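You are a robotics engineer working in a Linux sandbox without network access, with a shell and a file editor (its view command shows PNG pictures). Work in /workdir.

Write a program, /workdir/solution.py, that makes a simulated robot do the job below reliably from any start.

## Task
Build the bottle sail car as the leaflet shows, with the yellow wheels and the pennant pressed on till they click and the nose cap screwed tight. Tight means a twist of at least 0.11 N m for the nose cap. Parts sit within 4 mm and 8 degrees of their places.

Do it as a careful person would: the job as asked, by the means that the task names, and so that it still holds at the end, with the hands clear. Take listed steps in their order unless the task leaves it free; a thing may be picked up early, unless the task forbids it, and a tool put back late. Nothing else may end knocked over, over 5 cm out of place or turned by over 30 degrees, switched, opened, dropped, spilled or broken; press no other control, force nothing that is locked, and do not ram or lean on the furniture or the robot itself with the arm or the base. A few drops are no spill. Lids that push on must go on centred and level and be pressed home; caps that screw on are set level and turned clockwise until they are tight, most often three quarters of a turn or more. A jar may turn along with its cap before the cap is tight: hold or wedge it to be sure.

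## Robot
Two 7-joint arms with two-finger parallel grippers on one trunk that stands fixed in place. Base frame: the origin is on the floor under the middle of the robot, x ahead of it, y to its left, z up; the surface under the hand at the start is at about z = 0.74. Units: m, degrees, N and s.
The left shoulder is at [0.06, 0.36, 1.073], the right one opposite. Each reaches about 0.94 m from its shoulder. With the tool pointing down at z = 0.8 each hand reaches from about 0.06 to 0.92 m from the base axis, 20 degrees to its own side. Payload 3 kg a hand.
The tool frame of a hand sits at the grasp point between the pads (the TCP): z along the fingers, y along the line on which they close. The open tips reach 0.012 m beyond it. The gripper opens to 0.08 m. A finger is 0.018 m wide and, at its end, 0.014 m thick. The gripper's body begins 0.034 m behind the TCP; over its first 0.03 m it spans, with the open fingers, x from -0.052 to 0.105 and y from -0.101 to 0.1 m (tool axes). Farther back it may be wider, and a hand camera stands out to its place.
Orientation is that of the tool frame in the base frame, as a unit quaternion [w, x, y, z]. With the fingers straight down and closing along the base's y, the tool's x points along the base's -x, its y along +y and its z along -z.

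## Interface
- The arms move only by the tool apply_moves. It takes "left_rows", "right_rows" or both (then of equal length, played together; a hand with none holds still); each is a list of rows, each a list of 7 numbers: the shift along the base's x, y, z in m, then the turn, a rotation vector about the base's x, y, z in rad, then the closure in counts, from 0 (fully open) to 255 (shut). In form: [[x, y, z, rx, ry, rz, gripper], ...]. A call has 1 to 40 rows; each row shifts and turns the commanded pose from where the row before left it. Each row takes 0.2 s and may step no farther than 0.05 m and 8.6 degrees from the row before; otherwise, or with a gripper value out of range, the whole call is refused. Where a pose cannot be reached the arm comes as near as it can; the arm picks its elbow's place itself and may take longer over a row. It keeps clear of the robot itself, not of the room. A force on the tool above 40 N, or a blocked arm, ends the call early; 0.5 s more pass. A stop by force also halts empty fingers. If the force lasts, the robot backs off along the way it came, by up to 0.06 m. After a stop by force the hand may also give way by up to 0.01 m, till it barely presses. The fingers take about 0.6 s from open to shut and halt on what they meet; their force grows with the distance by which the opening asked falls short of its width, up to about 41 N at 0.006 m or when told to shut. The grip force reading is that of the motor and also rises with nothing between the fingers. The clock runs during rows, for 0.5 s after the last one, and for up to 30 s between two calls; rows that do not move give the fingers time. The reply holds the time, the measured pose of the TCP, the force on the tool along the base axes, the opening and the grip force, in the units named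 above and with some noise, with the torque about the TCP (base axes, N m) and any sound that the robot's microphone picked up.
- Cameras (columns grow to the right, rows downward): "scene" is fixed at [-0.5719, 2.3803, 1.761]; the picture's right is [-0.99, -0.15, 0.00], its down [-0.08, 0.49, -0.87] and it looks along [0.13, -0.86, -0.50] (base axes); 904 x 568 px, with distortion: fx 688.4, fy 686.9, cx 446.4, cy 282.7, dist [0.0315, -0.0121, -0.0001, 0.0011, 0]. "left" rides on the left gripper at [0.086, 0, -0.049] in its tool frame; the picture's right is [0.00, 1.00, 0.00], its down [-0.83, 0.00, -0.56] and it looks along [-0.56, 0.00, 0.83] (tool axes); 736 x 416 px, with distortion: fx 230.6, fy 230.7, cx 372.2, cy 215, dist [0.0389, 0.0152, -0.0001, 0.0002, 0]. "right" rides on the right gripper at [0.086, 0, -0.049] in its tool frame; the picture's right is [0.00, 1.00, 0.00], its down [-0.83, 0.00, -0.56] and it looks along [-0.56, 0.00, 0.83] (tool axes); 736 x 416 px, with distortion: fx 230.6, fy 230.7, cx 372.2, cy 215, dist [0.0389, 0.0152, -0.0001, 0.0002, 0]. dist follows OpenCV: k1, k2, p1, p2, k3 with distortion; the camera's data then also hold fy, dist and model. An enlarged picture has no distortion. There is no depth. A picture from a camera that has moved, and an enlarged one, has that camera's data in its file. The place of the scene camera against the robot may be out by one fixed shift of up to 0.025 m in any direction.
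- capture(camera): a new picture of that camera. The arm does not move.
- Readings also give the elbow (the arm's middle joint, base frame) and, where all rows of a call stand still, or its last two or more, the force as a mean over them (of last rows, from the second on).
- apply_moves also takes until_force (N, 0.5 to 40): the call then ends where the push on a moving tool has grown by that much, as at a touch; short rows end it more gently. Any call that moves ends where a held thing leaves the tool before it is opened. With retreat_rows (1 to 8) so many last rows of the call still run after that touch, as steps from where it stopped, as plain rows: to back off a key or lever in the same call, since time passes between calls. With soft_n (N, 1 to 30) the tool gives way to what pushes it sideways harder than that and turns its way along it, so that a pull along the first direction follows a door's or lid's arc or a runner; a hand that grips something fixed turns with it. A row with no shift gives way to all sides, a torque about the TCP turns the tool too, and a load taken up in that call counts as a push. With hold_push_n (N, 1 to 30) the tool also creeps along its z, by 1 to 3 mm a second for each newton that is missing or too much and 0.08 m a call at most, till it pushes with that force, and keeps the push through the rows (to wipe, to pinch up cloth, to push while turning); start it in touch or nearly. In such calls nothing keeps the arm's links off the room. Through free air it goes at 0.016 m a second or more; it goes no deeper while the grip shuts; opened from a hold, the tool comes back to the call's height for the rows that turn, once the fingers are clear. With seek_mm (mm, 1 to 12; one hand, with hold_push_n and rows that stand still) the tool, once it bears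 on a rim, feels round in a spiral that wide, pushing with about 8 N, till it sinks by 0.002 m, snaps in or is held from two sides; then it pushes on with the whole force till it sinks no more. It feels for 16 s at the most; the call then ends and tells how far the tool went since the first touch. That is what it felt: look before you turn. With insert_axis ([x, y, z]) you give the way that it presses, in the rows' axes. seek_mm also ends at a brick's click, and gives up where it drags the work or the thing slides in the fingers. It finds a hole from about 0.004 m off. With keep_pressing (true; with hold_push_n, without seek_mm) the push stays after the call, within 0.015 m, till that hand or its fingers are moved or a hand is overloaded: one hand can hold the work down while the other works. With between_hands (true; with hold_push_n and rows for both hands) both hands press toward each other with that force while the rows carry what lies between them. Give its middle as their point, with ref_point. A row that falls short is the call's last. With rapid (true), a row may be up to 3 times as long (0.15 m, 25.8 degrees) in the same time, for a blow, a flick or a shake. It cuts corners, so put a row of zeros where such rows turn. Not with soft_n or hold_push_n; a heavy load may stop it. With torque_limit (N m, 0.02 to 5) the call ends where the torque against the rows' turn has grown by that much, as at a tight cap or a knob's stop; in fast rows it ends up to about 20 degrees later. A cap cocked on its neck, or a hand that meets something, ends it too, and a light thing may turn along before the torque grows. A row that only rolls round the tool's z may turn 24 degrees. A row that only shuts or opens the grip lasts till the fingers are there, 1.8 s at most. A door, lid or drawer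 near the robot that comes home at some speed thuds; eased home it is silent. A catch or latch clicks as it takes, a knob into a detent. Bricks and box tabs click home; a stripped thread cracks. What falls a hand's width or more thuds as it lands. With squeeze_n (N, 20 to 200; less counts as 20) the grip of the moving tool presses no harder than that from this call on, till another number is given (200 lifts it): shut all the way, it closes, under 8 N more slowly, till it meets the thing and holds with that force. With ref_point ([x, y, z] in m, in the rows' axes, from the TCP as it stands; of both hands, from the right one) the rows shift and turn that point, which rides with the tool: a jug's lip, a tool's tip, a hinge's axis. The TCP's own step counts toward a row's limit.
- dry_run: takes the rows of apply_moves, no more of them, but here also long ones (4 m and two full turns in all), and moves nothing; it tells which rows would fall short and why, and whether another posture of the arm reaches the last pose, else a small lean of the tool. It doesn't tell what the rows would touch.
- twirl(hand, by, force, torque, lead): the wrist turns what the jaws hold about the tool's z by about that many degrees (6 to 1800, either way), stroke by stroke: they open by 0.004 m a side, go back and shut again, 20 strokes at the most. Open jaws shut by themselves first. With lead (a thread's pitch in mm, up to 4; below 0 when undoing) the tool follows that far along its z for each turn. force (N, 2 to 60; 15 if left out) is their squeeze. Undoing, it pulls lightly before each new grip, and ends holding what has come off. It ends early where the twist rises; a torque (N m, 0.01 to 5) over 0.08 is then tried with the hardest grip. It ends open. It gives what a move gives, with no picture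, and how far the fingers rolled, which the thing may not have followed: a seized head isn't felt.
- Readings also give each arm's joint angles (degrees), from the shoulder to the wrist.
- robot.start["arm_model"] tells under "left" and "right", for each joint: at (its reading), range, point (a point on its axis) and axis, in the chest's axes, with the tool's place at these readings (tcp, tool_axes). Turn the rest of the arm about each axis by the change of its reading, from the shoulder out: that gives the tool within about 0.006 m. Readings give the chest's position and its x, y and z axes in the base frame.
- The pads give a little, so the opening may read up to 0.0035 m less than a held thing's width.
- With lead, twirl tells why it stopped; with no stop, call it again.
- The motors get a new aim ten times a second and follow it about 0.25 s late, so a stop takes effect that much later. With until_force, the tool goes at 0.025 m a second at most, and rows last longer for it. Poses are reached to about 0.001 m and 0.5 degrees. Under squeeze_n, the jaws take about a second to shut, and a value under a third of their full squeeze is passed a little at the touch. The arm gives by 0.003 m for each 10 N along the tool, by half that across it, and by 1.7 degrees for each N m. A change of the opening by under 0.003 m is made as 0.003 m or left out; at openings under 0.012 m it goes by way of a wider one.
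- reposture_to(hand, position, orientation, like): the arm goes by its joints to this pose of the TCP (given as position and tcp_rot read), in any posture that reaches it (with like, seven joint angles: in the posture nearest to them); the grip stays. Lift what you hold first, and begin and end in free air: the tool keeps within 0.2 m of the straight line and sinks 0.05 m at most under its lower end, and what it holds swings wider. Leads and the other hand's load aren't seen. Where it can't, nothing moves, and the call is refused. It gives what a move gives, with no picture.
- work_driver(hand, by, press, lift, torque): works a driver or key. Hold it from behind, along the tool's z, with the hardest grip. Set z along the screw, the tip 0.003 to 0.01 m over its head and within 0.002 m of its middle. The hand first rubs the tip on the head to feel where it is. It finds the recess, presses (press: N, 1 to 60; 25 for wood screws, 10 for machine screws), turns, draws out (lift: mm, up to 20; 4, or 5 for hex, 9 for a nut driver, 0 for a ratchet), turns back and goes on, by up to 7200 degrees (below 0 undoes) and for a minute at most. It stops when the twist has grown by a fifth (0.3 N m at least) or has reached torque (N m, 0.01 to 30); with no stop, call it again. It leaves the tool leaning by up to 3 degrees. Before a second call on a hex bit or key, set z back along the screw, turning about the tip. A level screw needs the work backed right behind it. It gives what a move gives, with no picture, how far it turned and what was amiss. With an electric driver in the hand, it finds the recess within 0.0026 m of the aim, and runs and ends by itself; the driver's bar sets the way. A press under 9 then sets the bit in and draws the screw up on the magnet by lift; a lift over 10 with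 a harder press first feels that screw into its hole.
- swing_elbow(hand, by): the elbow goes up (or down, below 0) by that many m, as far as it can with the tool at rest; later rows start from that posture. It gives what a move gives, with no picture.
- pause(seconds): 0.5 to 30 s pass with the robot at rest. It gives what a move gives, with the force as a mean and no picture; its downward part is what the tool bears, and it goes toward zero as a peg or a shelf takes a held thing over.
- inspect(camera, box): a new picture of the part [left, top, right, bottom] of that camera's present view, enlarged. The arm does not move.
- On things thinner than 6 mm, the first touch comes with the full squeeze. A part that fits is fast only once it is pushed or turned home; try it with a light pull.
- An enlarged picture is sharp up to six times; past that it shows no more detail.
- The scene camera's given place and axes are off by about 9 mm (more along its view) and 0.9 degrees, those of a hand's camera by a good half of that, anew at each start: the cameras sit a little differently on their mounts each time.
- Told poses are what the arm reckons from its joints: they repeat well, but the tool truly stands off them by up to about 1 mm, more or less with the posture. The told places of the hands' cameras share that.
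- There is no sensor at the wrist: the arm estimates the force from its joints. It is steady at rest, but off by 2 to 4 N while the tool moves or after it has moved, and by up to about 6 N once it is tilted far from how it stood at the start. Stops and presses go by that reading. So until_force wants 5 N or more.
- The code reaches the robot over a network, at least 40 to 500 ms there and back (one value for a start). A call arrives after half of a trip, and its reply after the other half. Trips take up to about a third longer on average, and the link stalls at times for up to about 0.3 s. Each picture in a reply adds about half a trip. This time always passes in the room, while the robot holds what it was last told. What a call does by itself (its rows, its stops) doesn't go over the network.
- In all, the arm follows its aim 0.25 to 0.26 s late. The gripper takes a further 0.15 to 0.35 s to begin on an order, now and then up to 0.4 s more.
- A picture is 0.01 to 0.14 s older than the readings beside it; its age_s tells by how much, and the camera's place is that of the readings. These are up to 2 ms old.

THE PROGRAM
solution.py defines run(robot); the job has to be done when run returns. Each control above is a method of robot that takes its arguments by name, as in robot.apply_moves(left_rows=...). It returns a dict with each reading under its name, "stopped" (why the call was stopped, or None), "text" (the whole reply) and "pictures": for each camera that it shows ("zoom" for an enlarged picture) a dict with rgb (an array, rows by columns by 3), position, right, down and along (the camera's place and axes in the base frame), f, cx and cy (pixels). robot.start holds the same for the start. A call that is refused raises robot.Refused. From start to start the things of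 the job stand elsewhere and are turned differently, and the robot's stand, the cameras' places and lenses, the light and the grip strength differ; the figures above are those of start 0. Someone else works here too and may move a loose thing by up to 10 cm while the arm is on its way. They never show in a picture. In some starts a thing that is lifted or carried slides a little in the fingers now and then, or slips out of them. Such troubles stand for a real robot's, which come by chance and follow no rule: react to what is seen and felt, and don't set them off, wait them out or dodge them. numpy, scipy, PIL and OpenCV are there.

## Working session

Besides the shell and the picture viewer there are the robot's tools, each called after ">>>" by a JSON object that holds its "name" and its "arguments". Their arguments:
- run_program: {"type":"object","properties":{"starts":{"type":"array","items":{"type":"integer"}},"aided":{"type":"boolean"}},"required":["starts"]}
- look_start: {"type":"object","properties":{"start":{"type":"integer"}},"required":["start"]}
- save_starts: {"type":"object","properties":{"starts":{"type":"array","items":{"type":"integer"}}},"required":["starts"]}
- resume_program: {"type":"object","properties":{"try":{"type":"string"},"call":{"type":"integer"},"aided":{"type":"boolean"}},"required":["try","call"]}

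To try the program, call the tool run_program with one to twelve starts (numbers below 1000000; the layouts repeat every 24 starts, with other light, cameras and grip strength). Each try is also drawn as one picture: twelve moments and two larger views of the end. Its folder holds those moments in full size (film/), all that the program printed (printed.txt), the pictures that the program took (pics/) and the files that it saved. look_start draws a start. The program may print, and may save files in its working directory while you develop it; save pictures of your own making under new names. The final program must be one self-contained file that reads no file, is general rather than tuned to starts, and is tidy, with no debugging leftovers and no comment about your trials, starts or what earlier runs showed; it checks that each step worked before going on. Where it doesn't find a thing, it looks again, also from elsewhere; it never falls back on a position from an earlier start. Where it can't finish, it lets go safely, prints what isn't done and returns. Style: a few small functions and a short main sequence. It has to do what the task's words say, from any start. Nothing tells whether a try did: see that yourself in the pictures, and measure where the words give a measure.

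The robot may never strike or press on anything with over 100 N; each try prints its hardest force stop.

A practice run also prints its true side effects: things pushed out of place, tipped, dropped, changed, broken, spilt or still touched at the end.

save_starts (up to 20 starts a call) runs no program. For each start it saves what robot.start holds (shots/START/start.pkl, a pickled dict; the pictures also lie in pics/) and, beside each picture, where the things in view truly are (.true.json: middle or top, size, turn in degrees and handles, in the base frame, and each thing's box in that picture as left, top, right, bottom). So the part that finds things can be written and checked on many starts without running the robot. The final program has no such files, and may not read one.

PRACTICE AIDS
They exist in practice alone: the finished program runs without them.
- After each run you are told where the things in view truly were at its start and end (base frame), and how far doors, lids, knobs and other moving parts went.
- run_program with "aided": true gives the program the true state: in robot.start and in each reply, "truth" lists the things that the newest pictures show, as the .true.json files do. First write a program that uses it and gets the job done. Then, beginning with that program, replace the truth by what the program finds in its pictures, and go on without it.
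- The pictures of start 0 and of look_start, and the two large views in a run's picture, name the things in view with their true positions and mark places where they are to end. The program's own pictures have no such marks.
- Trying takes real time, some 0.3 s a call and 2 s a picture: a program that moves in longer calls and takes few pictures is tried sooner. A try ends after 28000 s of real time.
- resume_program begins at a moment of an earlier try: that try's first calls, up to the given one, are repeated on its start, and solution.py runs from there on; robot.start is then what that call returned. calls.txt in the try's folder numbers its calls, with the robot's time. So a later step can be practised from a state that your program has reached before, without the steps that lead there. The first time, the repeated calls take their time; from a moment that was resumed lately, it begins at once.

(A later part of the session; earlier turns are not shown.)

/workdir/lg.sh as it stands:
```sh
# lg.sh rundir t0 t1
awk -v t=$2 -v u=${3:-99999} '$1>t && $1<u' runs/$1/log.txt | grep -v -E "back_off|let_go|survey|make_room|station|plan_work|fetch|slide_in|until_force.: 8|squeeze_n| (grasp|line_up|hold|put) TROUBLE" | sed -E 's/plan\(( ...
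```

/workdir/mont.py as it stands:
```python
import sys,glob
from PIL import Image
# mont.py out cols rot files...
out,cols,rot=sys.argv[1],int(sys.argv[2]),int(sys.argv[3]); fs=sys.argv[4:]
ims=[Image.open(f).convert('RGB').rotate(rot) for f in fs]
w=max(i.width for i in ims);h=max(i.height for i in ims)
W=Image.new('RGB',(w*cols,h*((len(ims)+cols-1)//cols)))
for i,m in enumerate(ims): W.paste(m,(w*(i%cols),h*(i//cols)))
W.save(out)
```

```bash
cd /workdir && awk '$2>572 && $2<620 {printf "%s %s q=[%.0f %.0f %.0f %.0f %.0f %.0f %.0f] p=[%.1f %.1f %.1f] z=[%.2f %.2f %.2f] F=[%.1f %.1f %.1f]\n",$1,$2,$3,$4,$5,$6,$7,$8,$9,$13,$17,$21,$12,$16,$20,$22,$23,$24}' runs/031_start157/postures.txt; awk '$1>550 && $1<603' runs/031_start157/log.txt | cut -c1-250 | grep -E "plan\(|DRY|swing|SWING"; python mont.py /tmp/m.png 2 0 runs/031_start157/fit0{67,69,70,71,72,85}.jpg 2>&1 | tail -1
```

```text
right 572.1 q=[14 54 3 86 31 80 29] p=[577.7 -103.8 759.2] z=[-0.66 0.37 -0.65] F=[-1.6 1.8 2.9]
right 574.0 q=[14 54 3 86 31 80 29] p=[577.2 -104.2 759.1] z=[-0.66 0.37 -0.65] F=[-1.4 2.6 2.3]
right 575.8 q=[14 49 3 89 31 83 30] p=[577.3 -103.9 800.7] z=[-0.66 0.37 -0.65] F=[-0.8 2.6 1.5]
right 581.3 q=[12 44 10 105 76 42 44] p=[633.6 -47.1 781.3] z=[0.00 0.77 -0.64] F=[-2.6 1.4 0.0]
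left 582.4 q=[14 -38 -18 154 -9 53 -16] p=[439.6 380.1 1080.6] z=[0.17 -0.06 -0.98] F=[1.8 -2.2 1.3]
left 588.3 q=[19 38 2 110 65 37 55] p=[634.1 86.8 796.5] z=[0.00 -0.60 -0.80] F=[1.5 -3.5 2.1]
left 590.4 q=[20 41 3 107 66 35 56] p=[635.1 68.4 777.6] z=[0.00 -0.60 -0.80] F=[1.1 -2.0 3.3]
left 592.0 q=[21 44 3 105 65 34 56] p=[634.6 57.6 762.5] z=[-0.00 -0.59 -0.81] F=[2.6 -2.6 3.6]
left 593.6 q=[21 44 3 105 65 34 57] p=[634.4 58.0 762.3] z=[-0.01 -0.59 -0.81] F=[2.6 -2.9 3.2]
left 595.6 q=[12 46 9 104 75 42 42] p=[634.7 62.5 761.6] z=[-0.01 -0.76 -0.65] F=[3.2 -3.0 1.8]
right 601.8 q=[12 46 10 103 76 42 43] p=[637.9 -44.5 768.6] z=[-0.00 0.77 -0.63] F=[-6.2 -1.9 20.8]
left 602.9 q=[12 46 9 104 75 42 42] p=[633.7 62.8 760.7] z=[-0.01 -0.76 -0.65] F=[2.8 -2.7 2.8]
left 603.8 q=[12 46 9 104 75 42 42] p=[633.7 62.7 759.5] z=[-0.01 -0.76 -0.65] F=[2.8 -2.3 2.8]
left 605.4 q=[9 41 8 109 73 44 43] p=[634.6 96.8 789.8] z=[-0.00 -0.76 -0.65] F=[2.8 -3.4 0.8]
right 613.5 q=[14 44 7 101 86 21 59] p=[708.9 -108.2 792.4] z=[0.34 0.57 -0.74] F=[-3.2 2.4 1.7]
right 616.9 q=[15 48 8 99 87 20 58] p=[710.2 -107.7 768.1] z=[0.34 0.56 -0.75] F=[-2.1 1.7 2.6]
right 618.1 q=[15 48 8 99 87 20 58] p=[710.2 -107.7 768.1] z=[0.34 0.56 -0.75] F=[-2.0 1.8 2.3]
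right 619.6 q=[13 40 7 106 86 22 58] p=[695.1 -133.1 801.5] z=[0.34 0.56 -0.75] F=[-3.3 0.3 -0.2]
 554.8 grasp plan(right c=1.54 w=42 at [ 579. -104.  760.] z[-0.7  0.4 -0.6] x[-0.6  0.3  0.8] -> [634. -17. 762.] z[ 0.   0.8 -0.6] x[0.  0.6 0.8]) yellow wheel
 581.3 grasp plan(left c=1.06 w=42 at [634.  59. 760.] z[-0.  -0.6 -0.8] x[-0.  -0.8  0.6] -> [634.  59. 760.] z[-0.  -0.6 -0.8] x[-0.  -0.8  0.6]) axle
 595.6 line_up plan(right c=1.54 w=42 at [ 579. -104.  760.] z[-0.7  0.4 -0.6] x[-0.6  0.3  0.8] -> [634. -17. 762.] z[ 0.   0.8 -0.6] x[0.  0.6 0.8]) yellow wheel 
```

View /tmp/m.png

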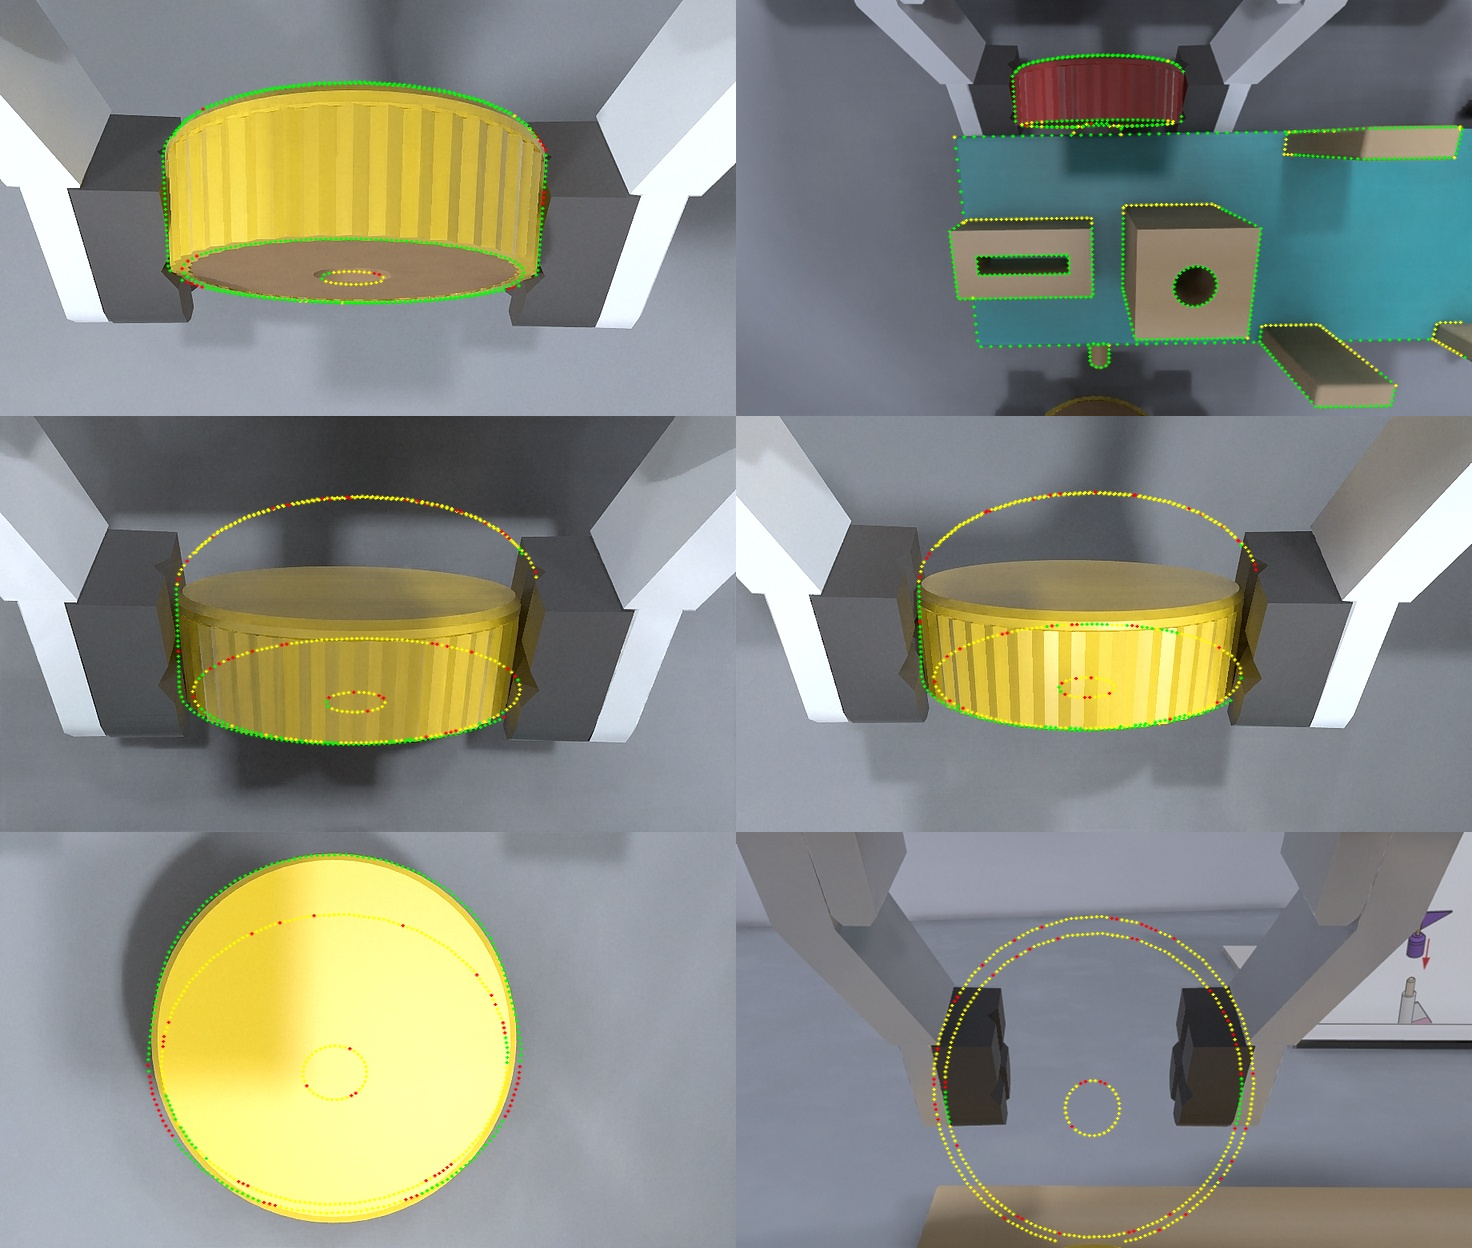

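```bash
cd /workdir && ./lg.sh 031_start157 795 1300 | grep -v -E "fit#|until_force|plan_regrip|plan_meeting" | cut -c1-150 | head -70
```

```text
 795.7 recognise#89 teal [728. 21. 761.] -> ('chassis', [700.0, 19.0, 767.0], [0.0, -0.23, 0.97], -179, 'vague') 6.8s
 795.7 grasp plan(right w56 [686. 16. 779.] z[-0. 0.2 -1. ]) chassis
 822.7 put plan(right w56 [686. 16. 779.] z[-0. 0.2 -1. ]) chassis
 832.1 study yellow wheel
 844.5 swing from [ -26.2 59.2 31.3 69.9 -35.9 55.7 -128.7] [823.7 440.5 836.6]
 845.7 SWING {'hand': 'left', 'by': 0.017346442791162646} [ -17.5 55.6 17.4 70.9 -21.5 52.1 -134.7] sag 5 [824. 440.4 836.8] t: 845.7 | left_position:
 847.3 recognise#94 yellow [779. 404. 754.] -> ('yellow wheel', [778.0, 403.0, 758.0], [0.2, -0.04, 0.98], 1, '') 3.5s
 847.3 -> plan(inf)
 847.3 -> plan(inf)
 847.3 plan_rest yellow wheel [ ]
 847.3 -> plan(left w42 [776. 403. 766.] z[ 0.2 -0. -1. ])
 847.3 grasp plan(left w42 [776. 403. 766.] z[ 0.2 -0. -1. ]) yellow wheel
 887.3 put plan(left w42 [776. 403. 766.] z[ 0.2 -0. -1. ]) yellow wheel
 906.4 -> plan(inf)
 906.4 -> plan(inf)
 906.4 plan_rest yellow wheel [ ]
 906.4 -> plan(right w42 [603. -59. 756.] z[ 0. 0. -1.])
 906.4 grasp plan(right w42 [603. -59. 756.] z[ 0. 0. -1.]) yellow wheel
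 942.5 put plan(right w42 [603. -59. 756.] z[ 0. 0. -1.]) yellow wheel
 954.3 -> plan(inf)
 954.3 -> plan(inf)
 954.3 plan_rest yellow wheel [ ]
 954.3 -> plan(right w42 [605. -60. 753.] z[ 0. -0. -1.])
 954.3 grasp plan(right w42 [605. -60. 753.] z[ 0. -0. -1.]) yellow wheel
 977.4 put plan(right w42 [605. -60. 753.] z[ 0. -0. -1.]) yellow wheel
 987.1 -> plan(inf)
 987.1 -> plan(inf)
 987.1 plan_rest yellow wheel [ ]
 987.1 -> plan(right w42 [605. -60. 754.] z[-0. 0. -1.])
 987.1 grasp plan(right w42 [605. -60. 754.] z[-0. 0. -1.]) yellow wheel
1003.4 swing from [ -6. 43.8 36.1 108.4 -38. 40.4 -66.1] [604.2 -59.9 798.7]
1004.6 SWING {'hand': 'right', 'by': 0.02509469359450145} [ 10.7 37.8 18.3 109.9 -18.5 35. -77.9] sag 5 [604.1 -59.6 798.8] t: 1004.6 | left_position:
1012.8 put plan(right w42 [605. -60. 754.] z[-0. 0. -1.]) yellow wheel
1026.4 -> plan(inf)
1026.4 -> plan(inf)
1026.4 plan_rest yellow wheel [ ]
1026.4 -> plan(right w42 [605. -60. 754.] z[ 0. -0. -1.])
1026.4 grasp plan(right w42 [605. -60. 754.] z[ 0. -0. -1.]) yellow wheel
1051.6 put plan(right w42 [605. -60. 754.] z[ 0. -0. -1.]) yellow wheel
1061.8 -> plan(inf)
1061.8 -> plan(inf)
1061.8 plan_rest yellow wheel [ ]
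1061.8 -> plan(right w42 [605. -59. 754.] z[ 0. -0. -1.])
1061.8 grasp plan(right w42 [605. -59. 754.] z[ 0. -0. -1.]) yellow wheel
1082.9 put plan(right w42 [605. -59. 754.] z[ 0. -0. -1.]) yellow wheel
1093.0 -> plan(inf)
1093.0 -> plan(inf)
1093.0 plan_rest yellow wheel [ ]
1093.0 -> plan(right w42 [604. -59. 754.] z[ 0. 0. -1.])
1093.0 grasp plan(right w42 [604. -59. 754.] z[ 0. 0. -1.]) yellow wheel
1118.3 put plan(right w42 [604. -59. 754.] z[ 0. 0. -1.]) yellow wheel
1129.2 -> plan(inf)
1129.2 -> plan(inf)
1129.2 plan_rest yellow wheel [ ]
1129.2 -> plan(right w42 [604. -60. 754.] z[ 0. -0. -1.])
1129.2 grasp plan(right w42 [604. -60. 754.] z[ 0. -0. -1.]) yellow wheel
1160.0 put plan(right w42 [604. -60. 754.] z[ 0. -0. -1.]) yellow wheel
1172.9 -> plan(inf)
1172.9 -> plan(inf)
1172.9 plan_rest yellow wheel [ ]
1172.9 -> plan(right w42 [605. -60. 754.] z[ 0. -0. -1.])
1172.9 grasp plan(right w42 [605. -60. 754.] z[ 0. -0. -1.]) yellow wheel
1196.3 put plan(right w42 [605. -60. 754.] z[ 0. -0. -1.]) yellow wheel
1202.5 SLIP/REFUSED position: [-0.0002, 0.0, 1.073] | chest axes: [[1.0, 0.0, 0.0], [0.0, 1.0, 0.0], [0.0, 0.0, 1.0]] | stopped in row 5 (right hand):
1202.5 TROUBLE something slipped out of the right hand
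1202.5 recover 
1205.1 SAVED rear_wheel t=1205.10
1210.4 recognise#132 yellow [581. -16. 780.] -> ('yellow wheel', [607.0, -61.0, 746.0], [0.0, 0.0, 1.0], -2, '') 3.1s
1210.4 -> [pose[680. 80. 761.] h-180 [yellow wheel]]
1210.4 grasp plan(right w42 [607. -61. 754.] z[ 0. 0. -1.]) yellow wheel
```

```bash
cd /workdir && grep -E "SAVED|TROUBLE|SLIP|LODGED|cap stands|cap ends" runs/031_start158/log.txt | cut -c1-130 | head -30; grep stroke runs/031_start158/log.txt | awk '{printf "%s ",$4}'; echo;  grep -E "SAVED|TROUBLE|SLIP|LODGED|cap stands|cap ends" runs/031_start159/log.txt | cut -c1-130 | head -40; grep stroke runs/031_start159/log.txt | awk '{printf "%s ",$4}'
```

```text
 255.9 SAVED front_axle t=255.90
 481.8 SAVED rear_wheel t=481.80
 620.4 SAVED front_wheel t=620.40
 763.0 SAVED bottle t=763.00
 856.5 SAVED cap t=856.50
 926.6 cap stands (np.float64(4.294386527106936), np.float64(0.886994690930428))
1044.0 cap ends (np.float64(-0.7227381030671611), np.float64(0.22748029834547007)) [  0.2   0.1 114.6   0.5  -1.   -0. ]
1050.9 SAVED fin t=1050.90
1111.3 SAVED mast t=1111.30
1173.5 SAVED sail t=1173.50
1204.6 study TROUBLE the sail can't be made out
1204.6 fetch TROUBLE the sail can't be made out
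1204.6 TROUBLE the sail can't be made out
1204.6 SAVED sail t=1204.60
1247.5 study TROUBLE the sail can't be made out
1247.5 fetch TROUBLE the sail can't be made out
1247.5 TROUBLE the sail can't be made out
1247.5 SAVED sail t=1247.50
1292.3 study TROUBLE the sail can't be made out
1292.3 fetch TROUBLE the sail can't be made out
1292.3 TROUBLE the sail can't be made out
1292.3 SAVED sail t=1292.30
1331.1 study TROUBLE the sail can't be made out
1331.1 fetch TROUBLE the sail can't be made out
1331.1 TROUBLE the sail can't be made out
1331.1 SAVED sail t=1331.10
1765.4 fetch TROUBLE no grip on the chassis serves
1765.4 station TROUBLE no grip on the chassis serves
1765.4 TROUBLE no grip on the chassis serves
1765.4 SAVED sail t=1765.40
0.02 0.04 0.01 0.02 0.06 -0.01 0.20 0.02 -0.09 0.18 0.05 -0.00 0.05 -0.06 0.04 0.40 0.40 0.40 
 305.0 SAVED front_axle t=305.00
 394.8 SLIP/REFUSED 01, 0.0001, 1.073] | chest axes: [[1.0, 0.0002, 0.0], [-0.0002, 1.0, 0.0001], [0.0, -0.0001, 1.0]] | stopped i
 394.8 put TROUBLE something slipped out of the right hand
 394.8 make_room TROUBLE something slipped out of the right hand
 394.8 TROUBLE something slipped out of the right hand
 398.2 SAVED front_axle t=398.20
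 708.2 SAVED rear_wheel t=708.20
 827.5 line_up TROUBLE the right hand did not arrive: there is no clear way
 827.5 TROUBLE the right hand did not arrive: there is no clear way
 849.0 SAVED rear_wheel t=849.00
1025.9 line_up TROUBLE the right hand did not arrive: there is no clear way
1025.9 TROUBLE the right hand did not arrive: there is no clear way
1047.6 SAVED rear_wheel t=1047.60
1272.3 SAVED front_wheel t=1272.30
1444.3 SAVED bottle t=1444.30
1602.9 SAVED cap t=1602.90
1692.8 cap stands (np.float64(3.9590412390283047), np.float64(1.1818630157952315))
1818.5 cap ends (np.float64(-0.6857319116404414), np.float64(0.17970795199717252)) [  0.    0.2 114.6  -0.1  -1.3  -0. ]
1828.0 SAVED fin t=1828.00
1900.4 SAVED mast t=1900.40
-0.06 -0.01 0.01 -0.03 -0.05 0.13 -0.09 0.16 0.05 0.02 0.12 0.11 0.12 0.13 0.16 
```

```bash
cd /workdir && grep -E "recognise.*pink" runs/031_start158/log.txt | cut -c1-160; ./lg.sh 031_start158 1173 1210 | cut -c1-170; n=$(grep -o "recognise#[0-9]* pink" runs/031_start158/log.txt | grep -o "[0-9]*" | head -3 | xargs printf "runs/031_start158/fit%03d.jpg "); python mont.py /tmp/m.png 1 0 $n
```

```text
 109.3   recognise#17 pink [ 761. -172.  780.] -> ('sail', [783.0, -159.0, 796.0], [-0.03, -0.0, 1.0], -99, '') 2.6s
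1204.6   recognise#117 pink [ 786. -153.  780.] -> None 1.4s
1213.7   recognise#120 pink [ 757. -170.  780.] -> ('sail', [780.0, -156.0, 795.0], [-0.03, -0.01, 1.0], -98, '') 3.2s
1247.5   recognise#122 pink [ 786. -153.  781.] -> None 1.7s
1256.8   recognise#125 pink [ 757. -171.  780.] -> ('sail', [781.0, -156.0, 795.0], [-0.03, -0.01, 1.0], -98, '') 3.8s
1292.3   recognise#127 pink [ 786. -153.  781.] -> None 1.2s
1301.2   recognise#130 pink [ 757. -170.  780.] -> ('sail', [780.0, -156.0, 795.0], [-0.03, -0.01, 1.0], -98, '') 2.7s
1331.1   recognise#132 pink [ 786. -153.  781.] -> None 0.6s
1339.3   recognise#135 pink [ 757. -170.  780.] -> ('sail', [780.0, -156.0, 795.0], [-0.03, -0.01, 1.0], -98, '') 3.0s
1793.0   recognise#173 pink [ 786. -153.  781.] -> None 1.4s
1802.3   recognise#176 pink [ 757. -171.  780.] -> ('sail', [780.0, -156.0, 795.0], [-0.03, -0.01, 1.0], -98, '') 4.6s
1840.7   recognise#178 pink [ 786. -153.  781.] -> None 1.5s
1847.6   recognise#181 pink [ 757. -170.  780.] -> ('sail', [780.0, -156.0, 795.0], [-0.03, -0.01, 1.0], -98, '') 5.3s
1885.8   recognise#183 pink [ 786. -153.  781.] -> None 1.3s
1892.6   recognise#186 pink [ 757. -171.  780.] -> ('sail', [780.0, -156.0, 795.0], [-0.03, -0.01, 1.0], -98, '') 4.8s
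1173.5 SAVED sail t=1173.50
1184.0 grasp plan(right w13 [ 782. -129. 830.] z[ 0. 0.2 -1. ]) sail
1192.8 fit#116 sail 0.71/92 d=[ 6.6 -0.5 -1.5 -0.1 0.4 -0.3]
1192.8 study sail
1204.6 recognise#117 pink [ 786. -153. 780.] -> None 1.4s
1204.6 study TROUBLE the sail can't be made out
1204.6 TROUBLE the sail can't be made out
1204.6 recover 
1204.6 SAVED sail t=1204.60Traceback (most recent call last):
  File "/workdir/mont.py", line 5, in <module>
    ims=[Image.open(f).convert('RGB').rotate(rot) for f in fs]
         ~~~~~~~~~~^^^
    fp = builtins.open(filename, "rb")
FileNotFoundError: [Errno 2] No such file or directory: 'runs/031_start158/fit017.jpg'
```

View /tmp/m.png

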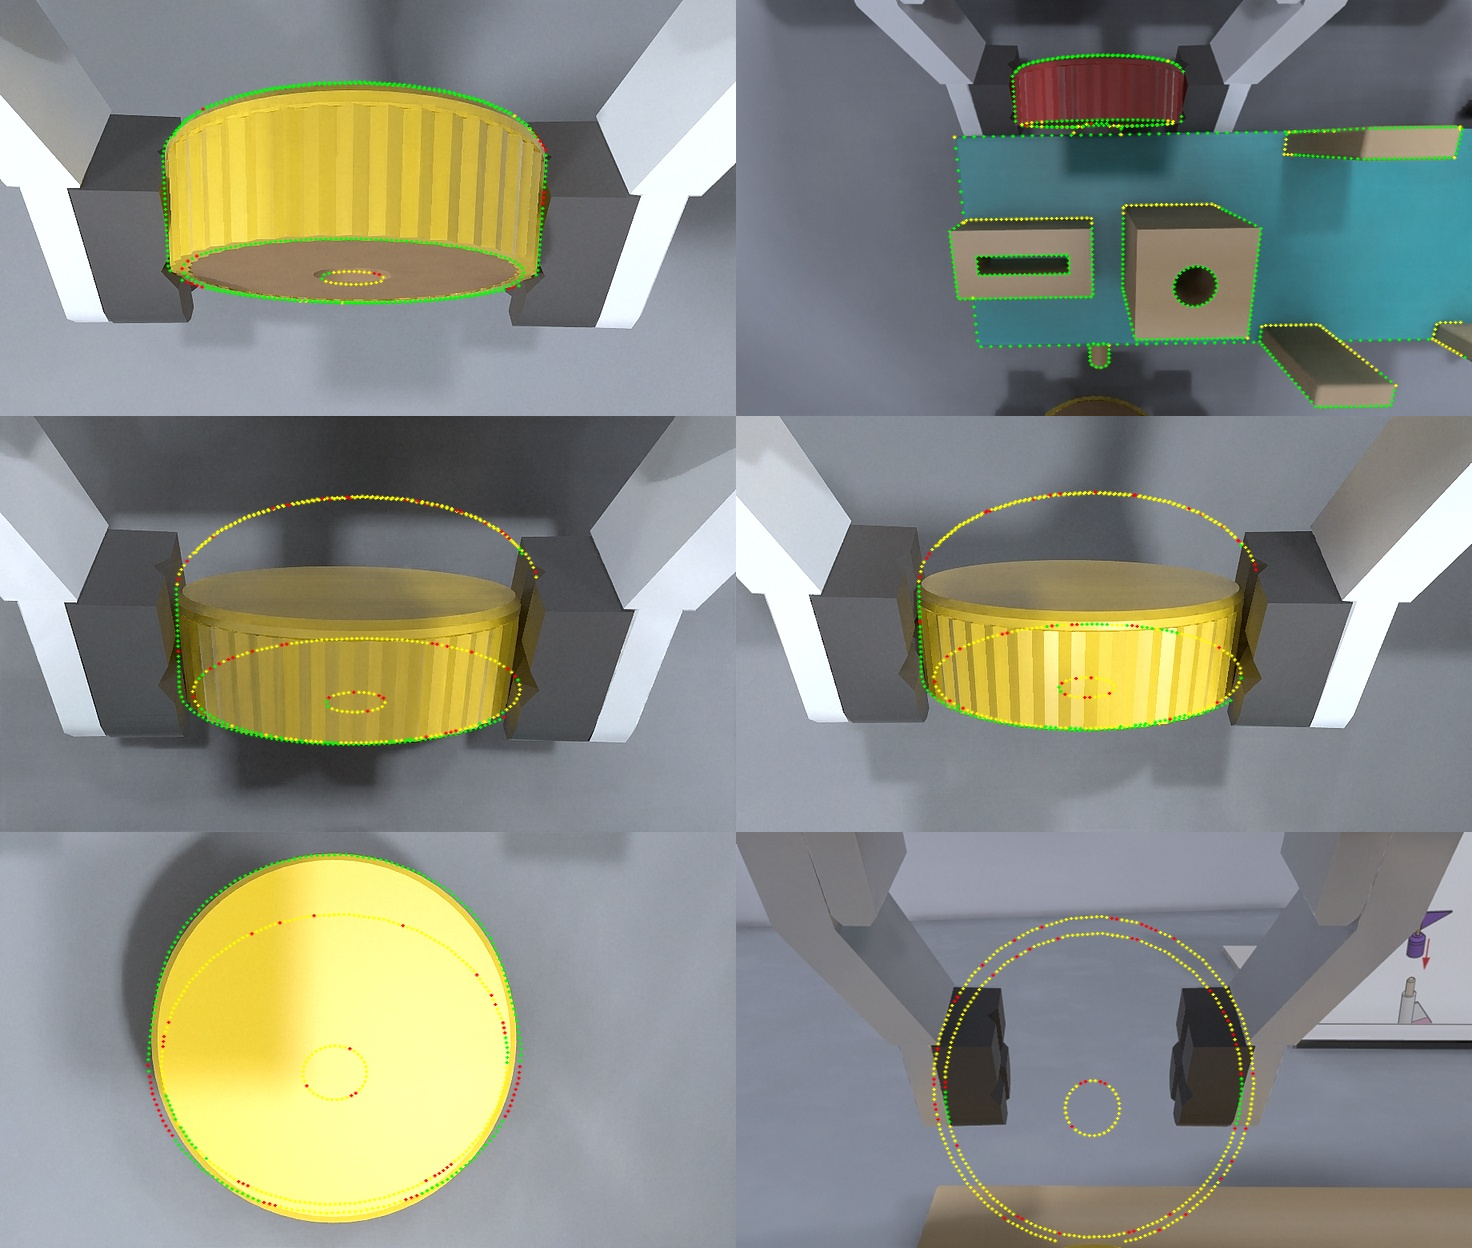

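```bash
cd /workdir && wc -l src/*.py && cat src/a_geometry.py src/b_parts.py
```

```text
   149 src/a_geometry.py
   165 src/b_parts.py
   231 src/c_vision.py
   251 src/d_arms.py
   505 src/e_planning.py
    83 src/f_measuring.py
   261 src/g_finding.py
   202 src/h_handling.py
   290 src/i_assembly.py
    82 src/j_main.py
  2219 total
"""Builds the bottle sail car of the leaflet with two arms.

Lengths are in mm and angles in degrees; a pose is a 4 x 4 matrix. Every part has a
model made of convex solids. The models are fitted to the hand cameras' pictures to
find the parts, and they are what the arms keep clear of.
"""
import collections
import functools
import itertools

import cv2
import numpy as np
from scipy.spatial import ConvexHull, cKDTree
from scipy.spatial.transform import Rotation


class Trouble(Exception):
    """A step did not go as planned."""


class NoRoom(Trouble):
    """A step can't be done with the car where it is."""


# ---------------------------------------------------------------- poses

def shift(x=0.0, y=0.0, z=0.0):
    pose = np.eye(4)
    pose[:3, 3] = x, y, z
    return pose


def screw(motion):
    """The pose made of a shift (first three numbers) and a rotation vector (last three)."""
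    pose = shift(*motion[:3])
    pose[:3, :3] = cv2.Rodrigues(np.radians(np.array(motion[3:], float)))[0]
    return pose


def turn(x=0.0, y=0.0, z=0.0):
    return screw([0, 0, 0, x, y, z])


def inv(pose):
    return np.linalg.inv(pose)


def place_of(pose):
    return pose[..., :3, 3]


def moved(pose, points):
    return np.asarray(points, float) @ pose[:3, :3].T + pose[:3, 3]


def unit(vector):
    return np.asarray(vector, float) / np.linalg.norm(vector)


def step_between(start, end):
    """The shift and the rotation vector, in base axes, that lead from one pose to another."""
    rotation = Rotation.from_matrix(end[:3, :3] @ start[:3, :3].T).as_rotvec(degrees=True)
    return np.r_[place_of(end) - place_of(start), rotation]


def gap_between(start, end):
    """How far apart two poses are: distance and angle."""
    return np.linalg.norm(step_between(start, end).reshape(2, 3), axis=1)


def stepped(pose, step):
    return shift(*place_of(pose)) @ screw(step) @ shift(*-place_of(pose)) @ pose


def line(start, end, length=45.0, angle=8.0):
    """Evenly spaced poses after start, up to end."""
    count = max(1, int(np.ceil(max(gap_between(start, end) / (length, angle)))))
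    return [stepped(start, step_between(start, end) * (i + 1) / count) for i in range(count)]


def swung(pose, axis, direction, pivot=None):
    """The pose turned the shortest way, so that its own axis points along a direction."""
    rotation = Rotation.align_vectors([direction], [pose[:3, :3] @ axis])[0]
    about = shift(*(place_of(pose) if pivot is None else pivot))
    return about @ turn(*rotation.as_rotvec(degrees=True)) @ inv(about) @ pose


def heading(vector):
    return np.degrees(np.arctan2(vector[1], vector[0]))


def angle_between(a, b):
    return np.degrees(np.arccos(np.clip(unit(a) @ unit(b), -1, 1)))


X, Y, Z = np.eye(3)
DOWN = turn(y=180)


# ---------------------------------------------------------------- shapes

class Solid:
    """A convex body of one colour."""

    def __init__(self, corners, colour=None, pose=np.eye(4)):
        self.corners, self.colour = moved(pose, corners), colour
        self.hull = ConvexHull(self.corners)
        self.planes = np.unique(self.hull.equations.round(5), axis=0)

    def skin(self, spacing):
        """Points spread over the surface."""
        points = []
        for a, b, c in self.corners[self.hull.simplices]:
            n = int(max(np.linalg.norm([b - a, c - a, c - b], axis=1)) / spacing) + 1
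            i, j = np.triu_indices(n + 1)
            points.append(a + np.outer(i / n, b - a) + np.outer((j - i) / n, c - a))
        points = np.vstack(points)
        return points[np.unique((points / spacing).round(), axis=0, return_index=True)[1]]

    def distance(self, points):
        """How far the points lie outside (never more than they truly do)."""
        heights = self.planes[:, :3] @ np.reshape(points, (-1, 3)).T + self.planes[:, 3:]
        return heights.max(axis=0).reshape(np.shape(points)[:-1])

    def hides(self, eye, points):
        """Which of the points lie behind this solid, seen from the eye."""
        at_eye = self.planes[:, :3] @ eye + self.planes[:, 3] + 0.2
        slope = (points - eye) @ self.planes[:, :3].T + 1e-9
        crossing = -at_eye / slope
        enters = np.where(slope < 0, crossing, 0).max(axis=1)
        return enters < np.where(slope > 0, crossing, 1).min(axis=1).clip(max=1)


def box(xs, ys, zs, colour=None, pose=np.eye(4)):
    return Solid(list(itertools.product(xs, ys, zs)), colour, pose)


def slab(outline, zs, colour=None, pose=np.eye(4)):
    return Solid([(x, y, z) for x, y in outline for z in zs], colour, pose)


def lathe(profile, colour=None, pose=np.eye(4), sides=32):
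    """A body turned about z from a profile of (radius, z) pairs."""
    angles = np.linspace(0, 2 * np.pi, sides, endpoint=False)
    return Solid([(r * np.cos(a), r * np.sin(a), z) for r, z in profile for a in angles], colour, pose)


def rod(radius, z0, z1, colour=None, pose=np.eye(4), sides=32):
    return lathe([(radius, z0), (radius, z1)], colour, pose, sides)


# ---------------------------------------------------------------- parts

TABLE = 740.0
UPRIGHT = turn(x=90)


class Kind:
    """What is known of a part in advance, in its own frame.

    shape    its solids; colour is the one it is looked for by
    stops    the directions that may point up when it is set down
    falls    those that may point up besides when it has fallen
    pinches  where it can be gripped: middle, direction of closing, width, cost
    stand    the direction that points up in its holder on a parts board
    holder   the solids of that holder
    spins    whether it is round about its z
    """

    def __init__(self, name, colour, shape, stops, falls=(), pinches=(), stand=None, holder=None, spins=False):
        self.name, self.colour, self.shape = name, colour, shape
        self.stops, self.falls = stops, list(falls)
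        self.pinches, self.stand, self.spins = pinches, stand, spins
        self.holder = holder and Kind(name + " holder", None, holder, [])
        self.corners = np.vstack([solid.corners for solid in shape])
        self.spot = np.vstack([solid.corners for solid in shape if solid.colour == colour]).mean(axis=0)
        self.middle = (self.corners.min(axis=0) + self.corners.max(axis=0)) / 2
        self.radius = np.linalg.norm(self.corners - self.middle, axis=1).max()
        self.skin = np.vstack([solid.skin(max(2.5, self.radius / 22)) for solid in shape])
        spans = np.c_[self.corners.min(axis=0), self.corners.max(axis=0)]
        self.envelope = rod(1.08 * spans[0, 1], *spans[2], sides=8) if spins else box(*spans)

    def resting(self, up, yaw, place):
        """The pose in which it rests with its middle above a place."""
        pose = turn(z=yaw) @ swung(np.eye(4), up, Z)
        return shift(*(place - np.r_[moved(pose, self.middle)[:2], moved(pose, self.corners)[:, 2].min()])) @ pose


def chassis_shape():
    deck = [(x, side * y) for x, y in ((-100, 15.8), (-84, 27.8), (99.8, 27.8)) for side in (-1, 1)]
    shape = [slab(deck, (5.2, 10), "teal"),
             box((38, 60), (-11, 11), (10, 36.1), "wood"), rod(4, 36.1, 36.2, "dark", shift(49)),
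             box((68, 99), (-8, 8), (10, 22.1), "wood"), box((73.3, 93.7), (-2.2, 2.2), (22.1, 22.2), "dark")]
    for x, side in itertools.product((-34, 14), (-1, 1)):
        shape.append(box((x - 7.8, x + 7.8), (22.7 * side, 27.7 * side), (10, 35.8), "wood"))
    return shape + [rod(6.2, -30, 30, "bright", shift(x) @ UPRIGHT, 16) for x in (-66, 66)]


def sail_shape():
    stripes = [slab([(6.4, z), (69 - 0.72 * z, z), (55.3 - 0.72 * z, z + 19), (6.4, z + 19)], (-1, 1), colour, UPRIGHT)
               for z, colour in ((4, "pink"), (23, "white"), (42, "pink"), (61, "white"))]
    return stripes + [rod(6.6, 0, 92, "white"), rod(4.3, 92, 92.1, "dark")]


def lid(radius, height, colour, filling="wood", wall=1.5):
    """A bottle cap, with the edge of its top, and its underside."""
    return [lathe([(radius, 0), (radius, height - 1), (radius - 1, height)], colour),
            rod(radius - 1, height, height + 0.1, "crease"), rod(radius - wall, -0.1, 0, filling)]


POCKET = [box((15, 21), (-19, 19), (-6, 18))]
CHASSIS = Kind("chassis", "teal", chassis_shape(), [Z], [Y, -Y, -Z],
               [((49, 0, 27), X, 22, 0), ((49, 0, 27), Y, 22, 0.1), ((-34, 0, 27), Y, 56, 0.2), ((14, 0, 27), Y, 56, 0.2),
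                ((-10, 25, 28), X, 64, 0.4), ((-10, -25, 28), X, 64, 0.4), ((-10, 0, 7), Y, 56, 1)])
AXLE = Kind("axle", "red", lid(21, 12, "red") + [lathe([(3, 0), (3, -71), (1.8, -72)], "wood", sides=16)],
            [(-1, 0, 0.26), -Z], [], [((0, 0, 6), Y, 42, 0), ((0, 0, -25), Y, 6, 1), ((0, 0, -55), Y, 6, 1.5)],
            stand=-X, holder=POCKET + [box((-2, 21), (-13, 13), (-59, -51))], spins=True)
WHEEL = Kind("yellow wheel", "yellow", lid(21, 12, "yellow") + [rod(3.6, -0.2, 0, "dark")],
             [Z, -Z, -X], [], [((0, 0, 6), Y, 42, 0)], stand=-X, holder=POCKET, spins=True)
BOTTLE = Kind("bottle", "orange",
              [rod(21.6, 8, 87.5, "orange"), lathe([(18, 0), (21.3, 4), (21.7, 8)], "white"),
               lathe([(22, 87.5), (20.8, 93), (12.5, 106)], "white"),
               rod(16.5, 106, 108, "bright"), rod(12.7, 108, 125, "bright")],
              [Z, -X], [], [((0, 0, 120), Y, 26, 0), ((0, 0, 47), Y, 44, 0.1), ((0, 0, 20), Y, 44, 1), ((0, 0, 75), Y, 44, 1)], spins=True)
CAP = Kind("cap", "blue", lid(16.2, 13, "blue", "dark", 3),
           [Z, -X], [-Z], [((0, 0, 7), Y, 32, 0), ((0, 0, 11), Y, 32, 0.1)], spins=True)
FIN = Kind("fin", "yellow",
           [slab([(-13.3, 0), (16, 0), (30.3, 38), (14.7, 38)], (-1.5, 1.5), "yellow", UPRIGHT),
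            box((-9.8, 9.8), (-1.5, 1.5), (-12, 0), "yellow")],
           [Y, -Y], [], [((17, 0, 26), Y, 3, 0), ((0, 0, -11), X, 20, 0.5), ((11, 0, 19), (0.88, 0, -0.47), 25, 1)],
           stand=Z, holder=[box((-17.5, 17.5), (-9, 9), (-12, 0)), box((-126, -112), (-10, 6), (-12, -3))])
MAST = Kind("mast", "red", [rod(3.8, 0, 60, "wood", sides=16), rod(7.3, 59, 66.5, "red"),
                            lathe([(3.8, 65.5), (3.8, 174), (3, 175)], "wood", sides=16)],
            [(-1, 0, 0.03)], [(-1, 0, -0.06)],
            [((0, 0, 160), Y, 7.6, 0), ((0, 0, 90), Y, 7.6, 0.1), ((0, 0, 125), Y, 7.6, 0.3), ((0, 0, 35), Y, 7.6, 1)],
            stand=Z, holder=[rod(17, 0, 26, sides=8)], spins=True)
SAIL = Kind("sail", "pink", sail_shape(), [(-0.09, 1, 0), (-0.09, -1, 0)], [],
            [((0, 0, 80), Y, 13, 0), ((0, 0, 90.6), X, 13, 0.1), ((0, 0, 45), Y, 13, 1)],
            stand=Z, holder=[rod(4, 0, 26, sides=8)])
PENNANT = Kind("pennant", "purple",
               [lathe([(8, 0), (8, 15), (5, 18)], "purple"), rod(2, 18, 40, "wood", sides=16),
                slab([(2.3, 23.2), (34, 31.3), (2.3, 39.2)], (-1, 1), "purple", UPRIGHT)],
               [(-0.2, 1, 0), (-0.2, -1, 0), Z], [X],
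               [((0, 0, 8), turn(z=angle)[:3, 0], 16, 0) for angle in (-70, -40, -12, 12, 40, 70, 90)]
               + [((0, 0, 20), Z, 40, 2)])
BOARD = Kind("parts board", "wood", [box((-125, 125), (-120, 120), (0, 9), "wood")], [Z])
BOARD.skin = BOARD.skin[(np.abs(BOARD.skin[:, :2]) > (124, 119)).any(axis=1)]  # its top counts as floor
LEAFLET = Kind("leaflet", "paper",
               [slab([(-10, 0), (10, 0), (146, 272), (126, 272)], (-222, 222), "paper", UPRIGHT)], [Z])
KIT = [BOARD, BOARD, CHASSIS, BOTTLE, SAIL, AXLE, AXLE, MAST, FIN, WHEEL, WHEEL, CAP, PENNANT]


def pointing(place, towards, tilt, camera_over=True):
    """A tool pose that leans out of the vertical towards a heading."""
    return shift(*place) @ turn(z=towards) @ turn(y=-tilt) @ DOWN @ turn(z=180 * camera_over)


# A seat is where a part belongs: its pose on a base part, and how far it slides to get there. The tool that
# brings it and the one that holds the base are given in the chassis' frame: x aft, y to the yellow side, z up.
Seat = collections.namedtuple("Seat", "kind base pose stroke side tool hold", defaults=(None, None, None))
BY_POSTS = pointing((-10, 30, 33), -90, 48)
SEATS = {
    **{f"{end} axle": Seat(AXLE, "chassis", shift(x, -30.5, -0.4) @ turn(x=90), 72,
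                           "left", pointing((x, -42, 5), 90, 35), BY_POSTS)
       for end, x in (("front", -66), ("rear", 66))},
    **{f"{end} wheel": Seat(WHEEL, f"{end} axle", shift(z=-62) @ turn(x=180), 10,
                            "right", pointing((x, 44, 8), -90, 55), pointing((x, -44, 8), 90, 55))
       for end, x in (("rear", 66), ("front", -66))},
    "bottle": Seat(BOTTLE, "chassis", shift(37, 0, 32) @ turn(y=-90), 26),
    "cap": Seat(CAP, "bottle", shift(z=115.3), 10,
                "left", pointing((-94, 0, 35), 0, 70), pointing((-9, 0, 35), 180, 25, False)),
    "fin": Seat(FIN, "chassis", shift(83.5, 0, 22), 12),
    "mast": Seat(MAST, "chassis", shift(49, 0, 10), 26),
    "sail": Seat(SAIL, "mast", shift(z=66.5), 108.5),
    "pennant": Seat(PENNANT, "mast", shift(z=162), 13)}
AXLES, WHEELS = list(SEATS)[:2], list(SEATS)[2:4]


class Thing:
    """A part in the room. It may ride on a carrier: a hand or another part."""

    def __init__(self, kind, pose):
        self.kind, self.carrier, self.offset, self.vague = kind, None, pose, False

    @property
    def pose(self):
        return self.offset if self.carrier is None else self.carrier.pose @ self.offset

    @pose.setter
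    def pose(self, pose):
        self.offset = pose if self.carrier is None else inv(self.carrier.pose) @ pose

    @property
    def middle(self):
        return moved(self.pose, self.kind.middle)

    @property
    def corners(self):
        return moved(self.pose, self.kind.corners)

    def ride(self, carrier):
        pose = self.pose
        self.carrier = carrier
        self.pose = pose

    def rides(self, carrier):
        return self.carrier is carrier or isinstance(self.carrier, Thing) and self.carrier.rides(carrier)

    @property
    def skin(self):
        return moved(self.pose, self.kind.skin)

    def bodies(self):
        return [(solid, self.pose) for solid in self.kind.shape]
```

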